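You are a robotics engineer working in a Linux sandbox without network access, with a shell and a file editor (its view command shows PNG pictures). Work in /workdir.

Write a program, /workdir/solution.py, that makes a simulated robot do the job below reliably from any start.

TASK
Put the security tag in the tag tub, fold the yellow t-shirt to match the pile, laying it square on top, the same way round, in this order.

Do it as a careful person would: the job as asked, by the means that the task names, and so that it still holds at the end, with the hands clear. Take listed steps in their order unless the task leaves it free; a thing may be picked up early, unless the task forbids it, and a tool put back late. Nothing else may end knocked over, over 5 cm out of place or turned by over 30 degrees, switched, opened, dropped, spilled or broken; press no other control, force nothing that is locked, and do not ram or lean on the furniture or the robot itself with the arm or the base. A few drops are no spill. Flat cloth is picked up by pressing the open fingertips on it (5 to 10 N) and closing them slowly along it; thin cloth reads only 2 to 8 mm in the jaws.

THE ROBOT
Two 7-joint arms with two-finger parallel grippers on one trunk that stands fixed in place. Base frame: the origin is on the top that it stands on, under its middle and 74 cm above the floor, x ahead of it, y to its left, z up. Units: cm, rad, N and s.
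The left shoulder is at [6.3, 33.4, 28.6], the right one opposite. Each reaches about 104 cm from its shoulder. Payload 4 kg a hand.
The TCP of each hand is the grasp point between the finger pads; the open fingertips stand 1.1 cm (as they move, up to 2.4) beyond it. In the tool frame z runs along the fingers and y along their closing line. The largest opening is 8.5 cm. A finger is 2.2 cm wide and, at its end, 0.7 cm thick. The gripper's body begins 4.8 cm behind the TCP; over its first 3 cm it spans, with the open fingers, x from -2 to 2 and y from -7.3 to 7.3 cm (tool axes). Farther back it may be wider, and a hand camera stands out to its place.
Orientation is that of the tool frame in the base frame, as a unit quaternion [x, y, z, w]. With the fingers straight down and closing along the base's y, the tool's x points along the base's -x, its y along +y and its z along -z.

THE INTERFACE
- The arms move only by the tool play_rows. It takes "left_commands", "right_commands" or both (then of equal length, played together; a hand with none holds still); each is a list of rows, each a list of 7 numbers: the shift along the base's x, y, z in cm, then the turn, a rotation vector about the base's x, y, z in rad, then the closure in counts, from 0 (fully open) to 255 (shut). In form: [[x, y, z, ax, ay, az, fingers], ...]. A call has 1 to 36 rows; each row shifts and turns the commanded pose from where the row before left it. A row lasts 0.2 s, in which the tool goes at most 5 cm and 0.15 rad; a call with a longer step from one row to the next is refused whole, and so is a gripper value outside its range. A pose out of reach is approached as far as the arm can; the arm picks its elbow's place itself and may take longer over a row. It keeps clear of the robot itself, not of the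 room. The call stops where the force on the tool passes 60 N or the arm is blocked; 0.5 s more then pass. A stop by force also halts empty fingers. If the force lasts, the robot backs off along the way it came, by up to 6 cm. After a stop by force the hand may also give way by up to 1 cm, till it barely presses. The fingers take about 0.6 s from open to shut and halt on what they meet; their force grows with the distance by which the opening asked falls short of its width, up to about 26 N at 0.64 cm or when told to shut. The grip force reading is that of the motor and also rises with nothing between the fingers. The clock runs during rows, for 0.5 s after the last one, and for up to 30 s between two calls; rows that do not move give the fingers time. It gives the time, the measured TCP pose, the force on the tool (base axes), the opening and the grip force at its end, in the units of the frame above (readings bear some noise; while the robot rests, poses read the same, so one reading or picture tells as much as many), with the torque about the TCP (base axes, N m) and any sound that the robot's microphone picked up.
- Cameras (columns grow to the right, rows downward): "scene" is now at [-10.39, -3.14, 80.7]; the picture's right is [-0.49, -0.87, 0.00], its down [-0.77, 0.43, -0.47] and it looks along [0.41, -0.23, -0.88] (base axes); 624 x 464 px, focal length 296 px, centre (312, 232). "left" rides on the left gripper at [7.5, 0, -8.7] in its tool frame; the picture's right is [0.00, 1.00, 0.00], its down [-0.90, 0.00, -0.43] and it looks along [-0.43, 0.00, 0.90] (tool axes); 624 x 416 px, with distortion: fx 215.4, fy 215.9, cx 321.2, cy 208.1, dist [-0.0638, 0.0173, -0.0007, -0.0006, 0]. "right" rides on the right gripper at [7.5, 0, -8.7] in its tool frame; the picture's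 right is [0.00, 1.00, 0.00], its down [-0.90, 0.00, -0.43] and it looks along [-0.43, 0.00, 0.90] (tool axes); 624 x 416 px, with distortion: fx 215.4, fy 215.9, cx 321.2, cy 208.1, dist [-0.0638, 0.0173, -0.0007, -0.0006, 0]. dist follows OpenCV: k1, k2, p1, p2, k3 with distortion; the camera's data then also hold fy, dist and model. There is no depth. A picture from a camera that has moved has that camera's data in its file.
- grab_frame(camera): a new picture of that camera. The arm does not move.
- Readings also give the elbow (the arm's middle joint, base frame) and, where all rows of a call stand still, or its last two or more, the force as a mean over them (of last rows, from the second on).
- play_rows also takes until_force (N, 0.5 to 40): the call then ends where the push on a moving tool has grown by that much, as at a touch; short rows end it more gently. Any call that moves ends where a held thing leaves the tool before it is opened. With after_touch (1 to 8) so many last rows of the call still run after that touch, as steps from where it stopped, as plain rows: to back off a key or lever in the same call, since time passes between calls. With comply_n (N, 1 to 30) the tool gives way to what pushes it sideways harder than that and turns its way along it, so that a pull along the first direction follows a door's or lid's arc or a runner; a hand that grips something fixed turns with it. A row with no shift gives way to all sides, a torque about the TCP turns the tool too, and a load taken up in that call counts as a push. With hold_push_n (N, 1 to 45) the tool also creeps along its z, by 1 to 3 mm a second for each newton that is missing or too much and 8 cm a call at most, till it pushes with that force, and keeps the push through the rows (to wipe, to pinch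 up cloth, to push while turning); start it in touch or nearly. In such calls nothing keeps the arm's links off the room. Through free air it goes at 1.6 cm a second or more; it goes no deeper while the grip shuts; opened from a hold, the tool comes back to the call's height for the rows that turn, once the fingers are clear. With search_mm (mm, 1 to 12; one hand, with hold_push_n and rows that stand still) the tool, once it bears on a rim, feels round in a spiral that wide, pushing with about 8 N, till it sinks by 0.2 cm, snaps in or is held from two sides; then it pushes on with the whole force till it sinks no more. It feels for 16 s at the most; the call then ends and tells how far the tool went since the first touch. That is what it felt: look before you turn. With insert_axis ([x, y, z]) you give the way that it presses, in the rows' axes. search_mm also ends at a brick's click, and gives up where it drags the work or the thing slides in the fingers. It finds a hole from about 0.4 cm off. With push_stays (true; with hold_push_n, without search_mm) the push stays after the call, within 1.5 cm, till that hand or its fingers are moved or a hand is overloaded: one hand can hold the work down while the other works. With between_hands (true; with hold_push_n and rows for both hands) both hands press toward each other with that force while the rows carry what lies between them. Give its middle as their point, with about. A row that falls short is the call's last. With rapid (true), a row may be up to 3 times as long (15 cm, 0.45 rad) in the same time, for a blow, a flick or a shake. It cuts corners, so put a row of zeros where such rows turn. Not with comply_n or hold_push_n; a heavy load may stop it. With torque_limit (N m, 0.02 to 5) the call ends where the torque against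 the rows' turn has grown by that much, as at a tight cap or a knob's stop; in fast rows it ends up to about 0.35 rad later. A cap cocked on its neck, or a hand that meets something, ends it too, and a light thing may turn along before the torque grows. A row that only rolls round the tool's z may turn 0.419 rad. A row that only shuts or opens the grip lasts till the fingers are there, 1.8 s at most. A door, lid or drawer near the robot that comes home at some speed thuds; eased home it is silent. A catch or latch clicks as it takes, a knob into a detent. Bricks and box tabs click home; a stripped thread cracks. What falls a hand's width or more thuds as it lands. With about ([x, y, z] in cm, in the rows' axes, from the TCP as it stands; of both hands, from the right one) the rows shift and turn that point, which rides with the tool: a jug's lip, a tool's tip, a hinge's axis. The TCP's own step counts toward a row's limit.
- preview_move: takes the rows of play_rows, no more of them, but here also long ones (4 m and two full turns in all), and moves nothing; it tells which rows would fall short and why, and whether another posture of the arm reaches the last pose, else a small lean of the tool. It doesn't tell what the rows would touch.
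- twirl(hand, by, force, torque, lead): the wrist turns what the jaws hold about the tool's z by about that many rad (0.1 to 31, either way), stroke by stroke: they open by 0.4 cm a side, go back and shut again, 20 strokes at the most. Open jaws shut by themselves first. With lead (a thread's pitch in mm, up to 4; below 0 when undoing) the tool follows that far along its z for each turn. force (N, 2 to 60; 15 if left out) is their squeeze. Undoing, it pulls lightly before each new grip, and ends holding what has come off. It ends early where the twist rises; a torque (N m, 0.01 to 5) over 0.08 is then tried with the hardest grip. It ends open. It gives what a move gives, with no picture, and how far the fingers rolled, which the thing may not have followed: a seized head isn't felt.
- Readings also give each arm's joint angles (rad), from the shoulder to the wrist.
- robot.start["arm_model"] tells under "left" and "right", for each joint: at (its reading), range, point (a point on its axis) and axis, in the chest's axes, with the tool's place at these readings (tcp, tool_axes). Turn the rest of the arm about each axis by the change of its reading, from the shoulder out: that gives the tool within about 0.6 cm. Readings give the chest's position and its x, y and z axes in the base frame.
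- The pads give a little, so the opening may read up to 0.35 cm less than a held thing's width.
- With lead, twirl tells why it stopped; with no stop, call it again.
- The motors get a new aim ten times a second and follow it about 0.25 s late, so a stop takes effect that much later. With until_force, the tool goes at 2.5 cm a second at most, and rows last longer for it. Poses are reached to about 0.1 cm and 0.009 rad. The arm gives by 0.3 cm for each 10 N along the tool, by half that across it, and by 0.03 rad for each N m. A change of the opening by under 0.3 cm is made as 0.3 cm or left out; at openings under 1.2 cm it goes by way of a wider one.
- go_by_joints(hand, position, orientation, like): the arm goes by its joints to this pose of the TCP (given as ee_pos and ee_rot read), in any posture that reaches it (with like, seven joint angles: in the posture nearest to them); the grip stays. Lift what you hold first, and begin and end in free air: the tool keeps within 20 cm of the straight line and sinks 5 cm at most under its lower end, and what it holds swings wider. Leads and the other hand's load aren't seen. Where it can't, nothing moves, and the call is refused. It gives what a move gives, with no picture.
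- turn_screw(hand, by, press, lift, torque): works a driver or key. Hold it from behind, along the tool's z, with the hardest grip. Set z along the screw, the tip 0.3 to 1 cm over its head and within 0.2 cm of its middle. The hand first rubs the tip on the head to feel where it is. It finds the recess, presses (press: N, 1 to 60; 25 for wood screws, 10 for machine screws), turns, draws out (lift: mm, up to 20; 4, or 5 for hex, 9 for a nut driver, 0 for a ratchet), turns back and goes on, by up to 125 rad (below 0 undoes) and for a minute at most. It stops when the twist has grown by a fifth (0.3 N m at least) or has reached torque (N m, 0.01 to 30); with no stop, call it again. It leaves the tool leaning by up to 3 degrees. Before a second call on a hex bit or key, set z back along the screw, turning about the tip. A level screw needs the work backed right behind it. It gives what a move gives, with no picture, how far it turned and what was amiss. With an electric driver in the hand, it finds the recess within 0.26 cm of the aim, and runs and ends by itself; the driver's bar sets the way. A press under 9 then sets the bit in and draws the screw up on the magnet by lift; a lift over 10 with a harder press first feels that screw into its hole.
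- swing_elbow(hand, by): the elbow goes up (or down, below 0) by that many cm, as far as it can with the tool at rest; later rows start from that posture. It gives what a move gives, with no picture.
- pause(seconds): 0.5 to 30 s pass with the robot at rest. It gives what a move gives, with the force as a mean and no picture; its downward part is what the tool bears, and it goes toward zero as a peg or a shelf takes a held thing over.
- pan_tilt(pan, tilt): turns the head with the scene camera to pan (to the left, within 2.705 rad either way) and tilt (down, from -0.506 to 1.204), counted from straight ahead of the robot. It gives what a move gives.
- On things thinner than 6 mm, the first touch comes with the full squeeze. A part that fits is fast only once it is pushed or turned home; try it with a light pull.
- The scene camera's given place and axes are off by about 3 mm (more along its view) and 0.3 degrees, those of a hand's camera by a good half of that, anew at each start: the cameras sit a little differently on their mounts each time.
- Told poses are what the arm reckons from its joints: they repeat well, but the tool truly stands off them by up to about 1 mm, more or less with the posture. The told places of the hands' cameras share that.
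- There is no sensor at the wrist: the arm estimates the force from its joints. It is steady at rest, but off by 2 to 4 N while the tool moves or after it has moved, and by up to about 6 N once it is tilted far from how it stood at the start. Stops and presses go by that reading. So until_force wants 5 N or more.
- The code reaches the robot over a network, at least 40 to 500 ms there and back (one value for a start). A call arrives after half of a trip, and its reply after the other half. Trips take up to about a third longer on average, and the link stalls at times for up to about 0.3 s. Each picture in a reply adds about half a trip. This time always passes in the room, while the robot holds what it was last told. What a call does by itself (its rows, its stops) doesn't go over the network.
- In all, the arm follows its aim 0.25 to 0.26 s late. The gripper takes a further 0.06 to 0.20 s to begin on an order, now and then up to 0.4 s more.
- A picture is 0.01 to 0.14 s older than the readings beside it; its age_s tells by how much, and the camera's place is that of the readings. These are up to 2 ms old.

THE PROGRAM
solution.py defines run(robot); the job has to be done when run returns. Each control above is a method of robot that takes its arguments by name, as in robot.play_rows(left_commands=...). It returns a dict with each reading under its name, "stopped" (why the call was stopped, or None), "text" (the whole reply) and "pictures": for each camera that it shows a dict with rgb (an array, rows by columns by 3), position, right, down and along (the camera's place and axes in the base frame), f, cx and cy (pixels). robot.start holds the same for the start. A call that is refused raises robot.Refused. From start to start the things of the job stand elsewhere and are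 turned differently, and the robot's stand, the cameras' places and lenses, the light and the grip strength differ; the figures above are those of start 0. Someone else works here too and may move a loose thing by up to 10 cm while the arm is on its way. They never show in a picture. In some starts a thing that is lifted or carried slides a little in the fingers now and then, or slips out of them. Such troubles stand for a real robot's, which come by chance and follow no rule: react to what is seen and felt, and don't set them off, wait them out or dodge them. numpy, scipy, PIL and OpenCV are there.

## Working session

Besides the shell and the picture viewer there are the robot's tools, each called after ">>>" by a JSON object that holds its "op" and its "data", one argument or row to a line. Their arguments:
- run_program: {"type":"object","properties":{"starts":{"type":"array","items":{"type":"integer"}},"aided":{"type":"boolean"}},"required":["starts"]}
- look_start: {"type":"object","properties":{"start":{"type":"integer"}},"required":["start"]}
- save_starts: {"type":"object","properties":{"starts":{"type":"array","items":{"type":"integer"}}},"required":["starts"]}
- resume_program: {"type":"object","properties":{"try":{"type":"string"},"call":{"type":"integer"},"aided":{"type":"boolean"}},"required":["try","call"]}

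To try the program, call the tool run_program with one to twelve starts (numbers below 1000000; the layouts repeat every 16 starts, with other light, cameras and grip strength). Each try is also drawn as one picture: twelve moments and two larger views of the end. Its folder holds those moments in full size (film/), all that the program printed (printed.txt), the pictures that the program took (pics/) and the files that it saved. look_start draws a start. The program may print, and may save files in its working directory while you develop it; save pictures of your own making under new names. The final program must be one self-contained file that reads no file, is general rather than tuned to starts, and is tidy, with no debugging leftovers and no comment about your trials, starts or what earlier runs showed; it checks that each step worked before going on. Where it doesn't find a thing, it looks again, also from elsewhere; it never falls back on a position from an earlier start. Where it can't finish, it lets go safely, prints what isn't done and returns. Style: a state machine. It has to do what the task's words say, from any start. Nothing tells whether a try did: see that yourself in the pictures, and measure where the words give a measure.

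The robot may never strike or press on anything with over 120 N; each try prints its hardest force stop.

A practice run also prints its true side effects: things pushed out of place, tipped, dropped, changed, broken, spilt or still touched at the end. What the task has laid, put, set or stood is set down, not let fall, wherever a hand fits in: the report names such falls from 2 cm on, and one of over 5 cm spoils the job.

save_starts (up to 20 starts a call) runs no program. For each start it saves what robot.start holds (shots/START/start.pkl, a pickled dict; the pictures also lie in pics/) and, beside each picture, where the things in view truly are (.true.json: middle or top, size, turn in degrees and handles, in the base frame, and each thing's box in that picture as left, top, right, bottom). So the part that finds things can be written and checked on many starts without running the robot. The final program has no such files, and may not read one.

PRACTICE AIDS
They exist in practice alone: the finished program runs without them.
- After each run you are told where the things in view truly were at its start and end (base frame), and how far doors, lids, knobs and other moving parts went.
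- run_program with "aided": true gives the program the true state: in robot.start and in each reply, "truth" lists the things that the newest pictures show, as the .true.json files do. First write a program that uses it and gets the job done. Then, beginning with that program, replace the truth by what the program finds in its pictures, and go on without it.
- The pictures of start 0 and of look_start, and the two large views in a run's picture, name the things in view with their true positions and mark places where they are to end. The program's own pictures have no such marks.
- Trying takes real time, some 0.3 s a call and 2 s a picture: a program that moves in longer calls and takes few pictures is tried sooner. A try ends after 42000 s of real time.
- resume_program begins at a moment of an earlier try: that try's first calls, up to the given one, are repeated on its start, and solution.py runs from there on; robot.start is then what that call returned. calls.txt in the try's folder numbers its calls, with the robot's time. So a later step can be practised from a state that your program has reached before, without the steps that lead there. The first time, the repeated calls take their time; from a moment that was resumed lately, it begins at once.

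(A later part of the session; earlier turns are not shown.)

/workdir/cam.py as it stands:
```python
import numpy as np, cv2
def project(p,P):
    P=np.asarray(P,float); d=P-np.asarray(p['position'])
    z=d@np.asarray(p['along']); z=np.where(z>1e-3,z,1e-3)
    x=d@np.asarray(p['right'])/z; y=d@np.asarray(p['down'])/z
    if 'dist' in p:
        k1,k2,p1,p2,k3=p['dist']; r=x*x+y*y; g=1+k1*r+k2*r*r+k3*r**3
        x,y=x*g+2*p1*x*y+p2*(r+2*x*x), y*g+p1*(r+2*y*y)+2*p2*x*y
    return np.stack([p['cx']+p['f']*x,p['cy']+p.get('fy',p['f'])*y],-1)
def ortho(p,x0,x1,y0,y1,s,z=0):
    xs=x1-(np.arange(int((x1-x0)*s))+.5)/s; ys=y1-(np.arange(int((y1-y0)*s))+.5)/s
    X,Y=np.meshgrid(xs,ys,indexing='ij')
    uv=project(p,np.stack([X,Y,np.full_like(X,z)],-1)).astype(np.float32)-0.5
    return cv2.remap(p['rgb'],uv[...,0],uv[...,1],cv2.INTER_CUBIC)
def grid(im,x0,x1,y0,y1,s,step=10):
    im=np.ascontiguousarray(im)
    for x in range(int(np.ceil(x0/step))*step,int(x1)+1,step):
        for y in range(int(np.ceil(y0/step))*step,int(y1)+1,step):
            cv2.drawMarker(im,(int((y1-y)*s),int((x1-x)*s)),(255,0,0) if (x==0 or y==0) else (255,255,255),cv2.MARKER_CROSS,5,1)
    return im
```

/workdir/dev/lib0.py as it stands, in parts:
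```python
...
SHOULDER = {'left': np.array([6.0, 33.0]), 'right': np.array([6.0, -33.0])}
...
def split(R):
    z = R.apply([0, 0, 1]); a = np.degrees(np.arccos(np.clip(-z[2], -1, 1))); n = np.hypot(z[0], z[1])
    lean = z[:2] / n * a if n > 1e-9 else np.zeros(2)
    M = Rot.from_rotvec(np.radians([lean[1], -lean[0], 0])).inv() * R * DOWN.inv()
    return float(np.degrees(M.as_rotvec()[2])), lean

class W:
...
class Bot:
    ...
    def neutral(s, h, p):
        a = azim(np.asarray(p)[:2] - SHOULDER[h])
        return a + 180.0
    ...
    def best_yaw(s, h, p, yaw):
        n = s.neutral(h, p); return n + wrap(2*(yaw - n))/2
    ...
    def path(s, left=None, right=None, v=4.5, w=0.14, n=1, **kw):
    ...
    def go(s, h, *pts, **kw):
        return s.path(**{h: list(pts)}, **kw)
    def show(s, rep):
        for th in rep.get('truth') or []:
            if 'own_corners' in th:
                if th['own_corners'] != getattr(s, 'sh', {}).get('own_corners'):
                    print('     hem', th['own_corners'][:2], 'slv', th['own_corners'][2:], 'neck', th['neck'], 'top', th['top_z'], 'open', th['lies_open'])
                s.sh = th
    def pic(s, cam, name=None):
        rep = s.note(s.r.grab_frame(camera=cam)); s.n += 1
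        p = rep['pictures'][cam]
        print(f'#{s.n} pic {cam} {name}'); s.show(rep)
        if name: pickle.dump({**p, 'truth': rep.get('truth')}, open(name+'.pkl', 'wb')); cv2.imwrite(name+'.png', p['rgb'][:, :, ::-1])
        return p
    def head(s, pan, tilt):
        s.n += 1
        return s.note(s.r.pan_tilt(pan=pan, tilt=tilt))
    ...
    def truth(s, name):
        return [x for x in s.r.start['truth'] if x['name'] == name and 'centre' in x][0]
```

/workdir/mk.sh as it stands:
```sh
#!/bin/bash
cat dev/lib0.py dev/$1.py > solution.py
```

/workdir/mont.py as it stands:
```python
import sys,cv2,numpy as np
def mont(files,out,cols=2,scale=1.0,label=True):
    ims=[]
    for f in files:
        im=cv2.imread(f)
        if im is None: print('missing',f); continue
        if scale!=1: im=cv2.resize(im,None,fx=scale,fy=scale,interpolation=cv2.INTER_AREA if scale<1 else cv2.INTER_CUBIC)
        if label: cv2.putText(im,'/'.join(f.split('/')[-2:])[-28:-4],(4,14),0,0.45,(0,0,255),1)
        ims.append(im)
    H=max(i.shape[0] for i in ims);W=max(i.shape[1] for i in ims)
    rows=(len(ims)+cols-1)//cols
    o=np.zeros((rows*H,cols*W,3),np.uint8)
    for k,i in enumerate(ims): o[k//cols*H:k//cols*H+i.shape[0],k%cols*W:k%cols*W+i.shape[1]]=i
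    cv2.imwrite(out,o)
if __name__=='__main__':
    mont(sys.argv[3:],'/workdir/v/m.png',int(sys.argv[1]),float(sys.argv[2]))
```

>>> {"op": "resume_program", "data": {
  "try": "003_start14",
  "call": 5,
  "aided": true
}}

```text
start 14: the program ran to its end; ended at 27 s after 10 calls; force stops 0; side effects: kid tee is still touched; picture: runs/004_start14/film.png
truly, at the start (base frame, cm): security tag middle [12.3, 15.7, 1.1], turned 179.0 degrees; tag tub top [24.9, 24.1, 0.4], turned -90.0 degrees; yellow t-shirt middle [19.3, -6.1, 2.8], its own corners (two of the hem, then the upper outer ends) [[24.4, -12.0, 0.2], [15.6, -8.1, 0.1], [25.8, -0.3, 0.1], [24.1, -4.5, 3.6]], the middle of its top edge [23.1, -3.7, 2.9], 22% lying open; tag tub middle [24.9, 24.1, 2.5], turned -90.0 degrees
truly, at the end (base frame, cm): security tag middle [12.3, 15.7, 1.1], turned 179.0 degrees; tag tub top [24.9, 24.1, 0.4], turned -90.0 degrees; yellow t-shirt middle [28.9, 13.6, 6.6], its own corners (two of the hem, then the upper outer ends) [[37.3, 2.1, 0.2], [33.0, 19.4, 0.3], [30.9, 22.8, 20.1], [19.6, 1.4, 0.4]], the middle of its top edge [34.4, 11.6, 3.7], 25% lying open; tag tub middle [24.9, 24.1, 2.5], turned -90.0 degrees; folded yellow t-shirt middle [28.7, -44.5, 5.2], turned -78.0 degrees
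#1 t=13.7 rows=13 real=93 l [29.97, 2.09, 51.8] [60.0, 0.0, 0.0] F[0.5, -1.0, 0.3] w0.24 r [30.02, -32.09, 28.06] [270.0, 0.0, -0.0] F[1.3, -1.2, -0.6] w8.51
     hem [[35.6, -2.8, 8.4], [34.0, 1.2, 24.9]] slv [[30.3, 0.3, 48.2], [24.2, 7.3, 8.5]] neck [30.8, -4.8, 28.5] top 52.6 open 0.12
     hem [[33.9, -3.4, 8.2], [33.8, 0.9, 24.8]] slv [[30.3, 0.3, 48.2], [22.6, 6.0, 8.5]] neck [30.1, -4.7, 28.5] top 52.6 open 0.11
#3 pic right a0
     hem [[34.3, -2.8, 8.2], [34.1, 1.2, 24.9]] slv [[30.3, 0.3, 48.2], [23.2, 6.3, 8.4]] neck [30.3, -4.7, 28.5] top 52.6 open 0.11
#4 pic scene a1
     hem [[34.3, -3.0, 8.2], [34.0, 1.1, 24.9]] slv [[30.3, 0.3, 48.2], [22.9, 6.0, 8.5]] neck [30.4, -4.6, 28.5] top 52.6 open 0.11
twist 38.290163192243085
#5 t=19.2 rows=10 real=54 l [30.04, -0.05, 52.02] [98.0, 0.0, -0.0] F[-0.8, 0.1, 0.1] w0.2
     hem [[36.6, -1.6, 8.3], [34.1, 1.7, 25.0]] slv [[31.5, -1.1, 48.3], [22.3, -0.8, 8.5]] neck [34.2, -5.4, 28.5] top 52.8 open 0.11
#6 pic right a2
     hem [[36.6, -1.6, 8.3], [34.1, 1.7, 25.0]] slv [[31.5, -1.2, 48.3], [22.6, -0.4, 8.5]] neck [34.1, -5.5, 28.5] top 52.8 open 0.11
#7 t=23.2 rows=14 real=73 l [29.98, 24.0, 23.99] [98.0, 0.0, -0.0] F[0.3, -1.2, 1.0] w0.2
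     hem [[37.3, 2.1, 0.2], [33.0, 19.4, 0.3]] slv [[30.9, 22.8, 20.1], [19.6, 1.4, 0.4]] neck [34.4, 11.6, 3.7] top 24.8 open 0.25
#8 pic scene a3
#9 t=27.0 rows=12 real=69 r [29.95, -3.9, 21.99] [180.0, -0.0, 0.0] F[-0.9, -1.9, -0.4] w8.51
#10 pic right a4
```

```bash
cd /workdir; python3 mont.py 2 1 runs/004_start14/a?.png; cat runs/004_start14/calls.txt
```

```text
1 4.5 s play_rows
2 6.3 s play_rows
3 6.6 s grab_frame
4 9.8 s play_rows
5 10.0 s grab_frame
6 13.7 s play_rows
7 15.5 s pause
8 15.8 s grab_frame
9 16.2 s grab_frame
10 19.2 s play_rows
11 19.5 s grab_frame
12 23.2 s play_rows
13 23.5 s grab_frame
14 27.0 s play_rows
15 27.2 s grab_frame
```

View /workdir/v/m.png

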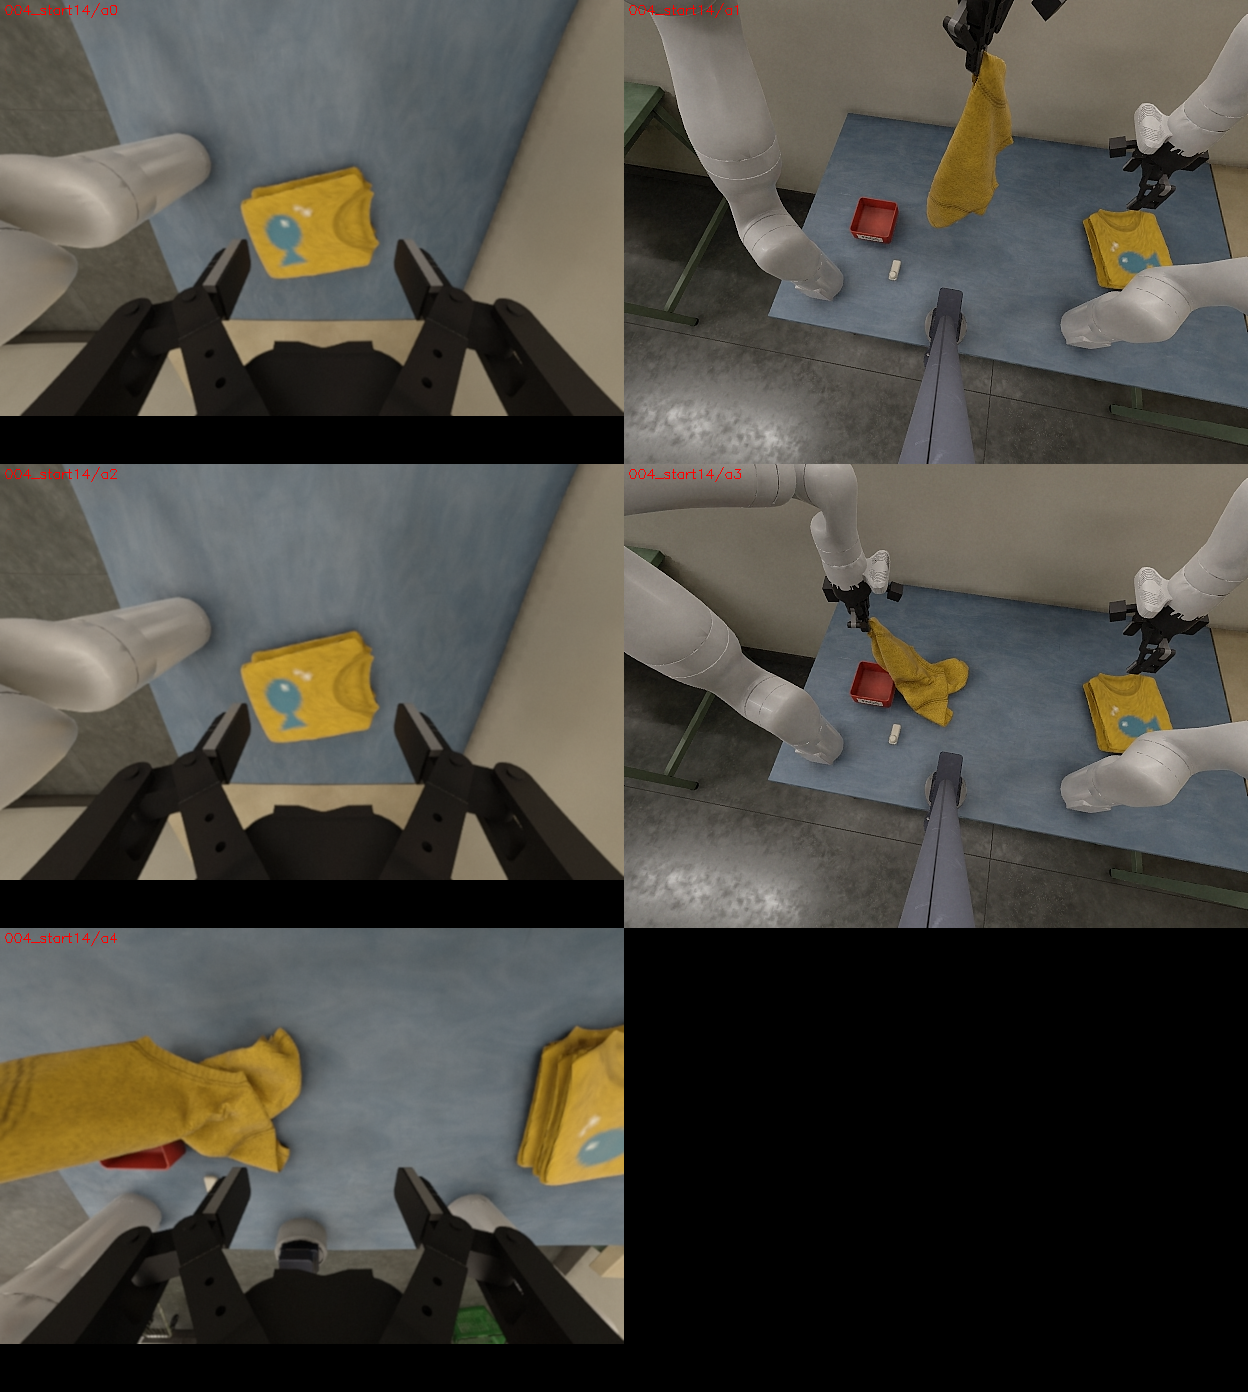

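```bash
cd /workdir; cat > ov.py <<'E'
import sys,pickle,numpy as np,cv2
from cam import *
# usage: ov.py x0 x1 y0 y1 scale z cols files...
x0,x1,y0,y1,s,z=map(float,sys.argv[1:7]); cols=int(sys.argv[7])
ims=[]
for f in sys.argv[8:]:
    p=pickle.load(open(f,'rb'))
    im=grid(ortho(p,x0,x1,y0,y1,s,z),x0,x1,y0,y1,s,5 if s>7 else 10)[:,:,::-1].copy()
    for t in (p.get('truth') or []):
        if 'own_corners' in t:
            for i,c in enumerate(t['own_corners']+[t['neck']]):
                q=(int((y1-c[1])*s),int((x1-c[0])*s)); cv2.circle(im,q,2,(255,0,0),-1); cv2.putText(im,str(i),q,0,.5,(255,0,0),1)
    cv2.putText(im,'/'.join(f.split('/')[-2:])[:-4],(4,14),0,0.45,(0,0,255),1)
    ims.append(im)
while len(ims)%cols: ims.append(ims[0]*0)
cv2.imwrite('v/m.png',np.vstack([np.hstack(ims[i:i+cols]) for i in range(0,len(ims),cols)]))
E
python3 ov.py 10 45 -10 25 14 1 2 runs/004_start14/a[34].pkl
```

```text
(no output)
```

View /workdir/v/m.png

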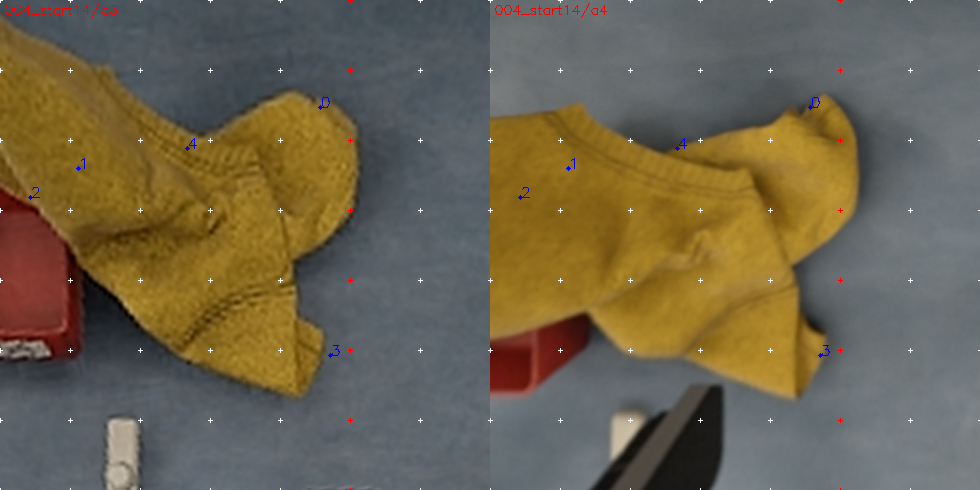

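```bash
cd /workdir; cat > dev/e4.py <<'E'
def run(robot):
    b = Bot(robot)
    b.go('right', W((19.2,3.0,9),yaw=210,g=100), W(z=4))
    b.go('right', W(z=2.1), n=2)
    b.go('right', W(z=2.35,g=255), W(), n=[5,1])
    b.pic('right','a0')
    b.path(left=[W((30,18,34)), W((25,13,44),yaw=90), W()], right=[W((22,-6,20),yaw=230), W((25,-24,44),yaw=270), W()], v=4, n=[1,1,2])
    b.head(-0.1,0.95)
    b.pic('scene','a1')
    b.path(left=W(d=(0,1.5,0)), right=W(d=(0,-1.5,0)), n=3)
    b.pic('scene','a2')
    b.pic('right','a3')
E
./mk.sh e4
```

```text
(no output)
```

>>> {"op": "resume_program", "data": {
  "try": "004_start14",
  "call": 15,
  "aided": true
}}

```text
start 14: the program ran to its end; ended at 43 s after 10 calls; force stops 0; side effects: kid tee is still touched; picture: runs/005_start14/film.png
truly, at the start (base frame, cm): security tag middle [12.3, 15.7, 1.1], turned 179.0 degrees; tag tub top [24.9, 24.1, 0.4], turned -90.0 degrees; yellow t-shirt middle [19.3, -6.1, 2.8], its own corners (two of the hem, then the upper outer ends) [[24.4, -12.0, 0.2], [15.6, -8.1, 0.1], [25.8, -0.3, 0.1], [24.1, -4.5, 3.6]], the middle of its top edge [23.1, -3.7, 2.9], 22% lying open; tag tub middle [24.9, 24.1, 2.5], turned -90.0 degrees
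truly, at the end (base frame, cm): security tag middle [12.3, 15.7, 1.1], turned 179.0 degrees; tag tub top [24.9, 24.1, 0.4], turned -90.0 degrees; yellow t-shirt middle [25.2, -4.0, 32.3], its own corners (two of the hem, then the upper outer ends) [[26.0, -13.4, 9.3], [25.7, 14.1, 16.8], [25.5, 12.7, 39.9], [25.1, -25.9, 42.1]], the middle of its top edge [28.7, -8.9, 33.6], 19% lying open; folded yellow t-shirt middle [28.7, -44.5, 5.2], turned -78.0 degrees; tag tub middle [24.9, 24.1, 2.5], turned -90.0 degrees; folded yellow t-shirt middle [29.3, -44.6, 3.1], turned -77.0 degrees
#1 t=29.5 rows=7 real=34 r [19.15, 2.91, 4.02] [210.0, 0.0, 0.0] F[0.8, 0.5, -0.7] w5.19
     hem [[37.3, 2.1, 0.2], [33.0, 19.4, 0.3]] slv [[30.9, 22.8, 20.1], [19.6, 1.5, 0.4]] neck [34.4, 11.6, 3.8] top 24.8 open 0.25
#2 t=30.7 rows=2 real=19 r [19.22, 3.07, 2.35] [210.0, -0.0, 0.0] F[-0.6, -0.2, 6.3] w5.24
     hem [[37.3, 2.1, 0.2], [33.0, 19.4, 0.3]] slv [[30.9, 22.8, 20.1], [19.6, 1.4, 0.6]] neck [34.4, 11.6, 3.8] top 24.8 open 0.25
#3 t=34.5 rows=6 real=88 r [19.26, 3.25, 2.74] [210.0, 0.0, 1.0] F[-0.7, 2.8, 12.6] w0.4
     hem [[37.4, 2.2, 0.2], [33.0, 19.4, 0.3]] slv [[30.9, 22.8, 20.1], [19.2, 3.1, 1.5]] neck [34.3, 11.7, 3.7] top 24.8 open 0.24
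#4 pic right a0
#5 t=38.7 rows=15 real=136 l [25.08, 13.06, 43.99] [90.0, 0.0, -0.0] F[-1.1, -0.9, -0.2] w0.2 r [24.95, -24.33, 43.39] [270.0, 1.0, 0.0] F[-0.4, 0.6, -1.2] w0.35
     hem [[26.4, -13.7, 8.7], [27.7, 13.6, 16.7]] slv [[25.6, 11.4, 39.9], [25.1, -24.4, 42.2]] neck [30.4, -8.3, 32.7] top 44.8 open 0.23
#7 pic scene a1
     hem [[26.3, -13.7, 8.7], [26.6, 14.0, 16.6]] slv [[25.6, 11.5, 39.9], [25.1, -24.4, 42.2]] neck [30.6, -8.3, 32.8] top 44.8 open 0.23
#8 t=42.0 rows=3 real=32 l [25.1, 14.57, 43.94] [90.0, 0.0, -0.0] F[-1.4, -1.1, -1.2] w0.2 r [24.97, -25.85, 43.34] [270.0, 1.0, 0.0] F[-0.9, 0.7, -2.3] w0.35
     hem [[25.8, -13.4, 9.3], [25.6, 14.1, 16.9]] slv [[25.5, 12.7, 39.9], [25.1, -25.9, 42.1]] neck [28.8, -8.9, 33.7] top 44.7 open 0.19
#9 pic scene a2
     hem [[26.1, -13.4, 9.3], [25.8, 14.1, 16.8]] slv [[25.5, 12.7, 39.9], [25.1, -25.9, 42.1]] neck [29.0, -8.9, 33.7] top 44.7 open 0.19
#10 pic right a3
     hem [[26.0, -13.4, 9.3], [25.9, 14.1, 16.8]] slv [[25.5, 12.7, 39.9], [25.1, -25.9, 42.1]] neck [28.8, -8.9, 33.6] top 44.7 open 0.19
```

```bash
cd /workdir; python3 mont.py 2 1 runs/005_start14/a?.png; cat runs/005_start14/calls.txt | tail -9
```

```text
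17 30.7 s play_rows
18 34.5 s play_rows
19 34.8 s grab_frame
20 38.7 s play_rows
21 40.1 s pan_tilt
22 40.5 s grab_frame
23 42.0 s play_rows
24 42.3 s grab_frame
25 42.8 s grab_frame
```

View /workdir/v/m.png

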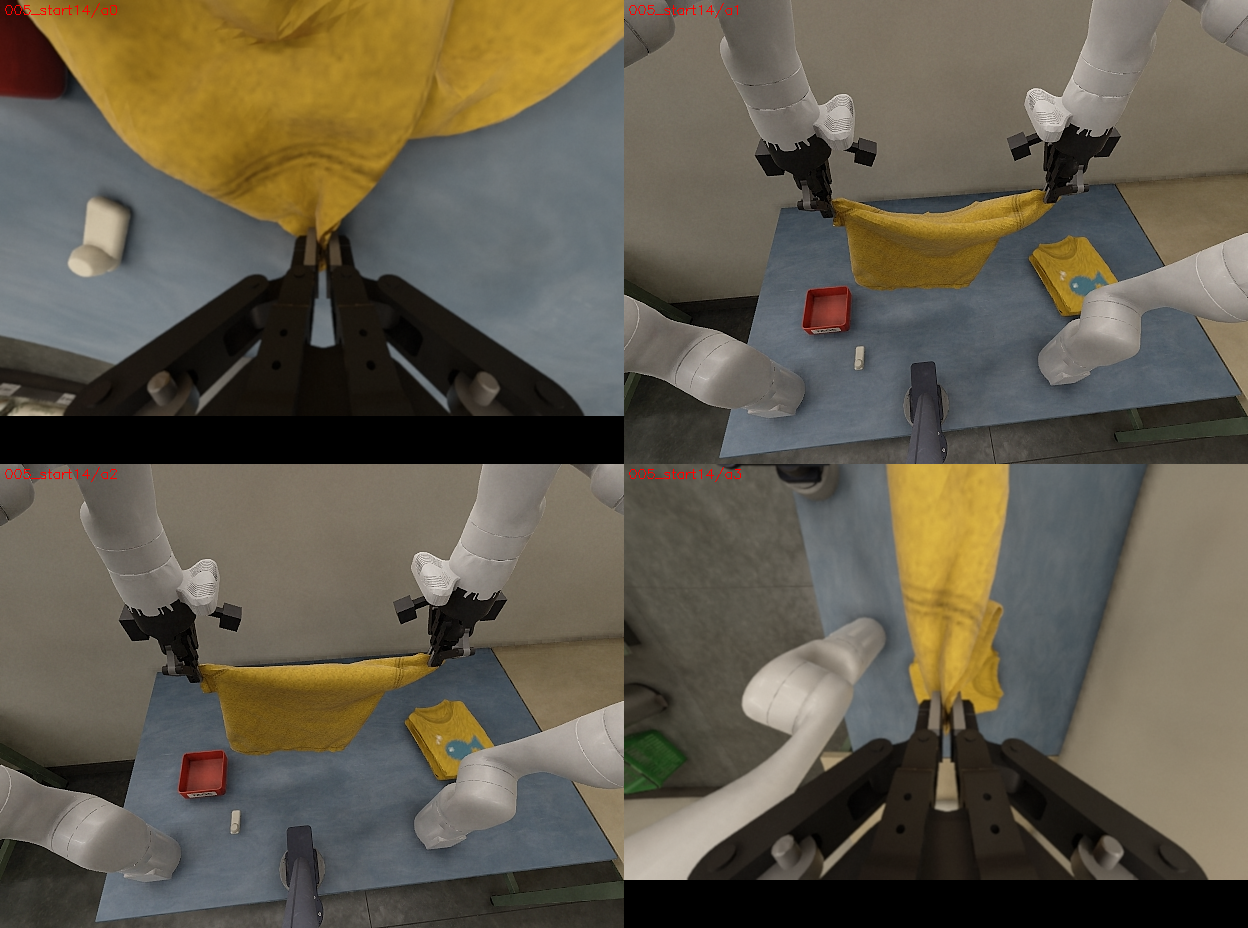

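```bash
cd /workdir; cat > dev/e5.py <<'E'
def ground(p, uv, z):
    d = np.asarray(p['along']) + np.outer((uv[:,0]-p['cx'])/p['f'], p['right']) + np.outer((uv[:,1]-p['cy'])/p['f'], p['down'])
    return np.asarray(p['position']) + d*((z-p['position'][2])/d[:,2])[:,None]
def run(robot):
    print('wall', time.time())
    b = Bot(robot)
    sh = b.truth('yellow t-shirt'); c = np.array(sh['centre'])
    tag = b.truth('security tag'); tub = [t for t in robot.start['truth'] if t['name']=='tag tub'][0]
    tub = np.array(tub.get('centre') or tub.get('top'))
    p = robot.start['pictures']['scene']; hsv = cv2.cvtColor(p['rgb'], cv2.COLOR_RGB2HSV)
    m = (hsv[...,0]>15)&(hsv[...,0]<32)&(hsv[...,1]>165)&(hsv[...,2]>60)
    v,u = np.nonzero(m); G = ground(p, np.stack([u,v],1), 5)
    G = G[(np.linalg.norm(G[:,:2]-c[:2],axis=1)>20)&(G[:,0]<45)&(np.abs(G[:,1])<80)]
    pile = np.median(G,0); print('pile', pile)
    hp = 'left' if pile[1]>c[1] else 'right'; ht = 'left' if hp=='right' else 'right'
    t = np.array(tag['centre'])
    q = pile[:2]-SHOULDER[hp]; q = SHOULDER[hp]+q*max(1,28/np.linalg.norm(q))
    b.path(**{hp: W((*q,28), yaw=b.neutral(hp,q)), ht: W((max(t[0],16),t[1],22), yaw=b.best_yaw(ht,t,tag['yaw']))})
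    print(b.last['text'])
    b.pic(hp,'pile'); b.pic(ht,'tag')
    for th in b.last['truth']: print(th['name'], th.get('centre'), th.get('yaw'))
    b.go(ht, W((t[0],t[1],12), g=90), W(z=2.7))
    b.pic(ht,'tag2')
    b.go(ht, W(g=255))
    b.go(ht, W(z=14))
    b.pic(ht,'tag3')
    b.go(ht, W((tub[0],tub[1],14)), W(z=3.3))
    b.go(ht, W(g=120))
    b.go(ht, W(z=20))
    b.pic(ht,'tub')
    b.go(ht, W((max(c[0],20),c[1],24), yaw=180))
    b.pic(ht,'shirt')
    print('wall', time.time())
E
./mk.sh e5
```

```text
(no output)
```

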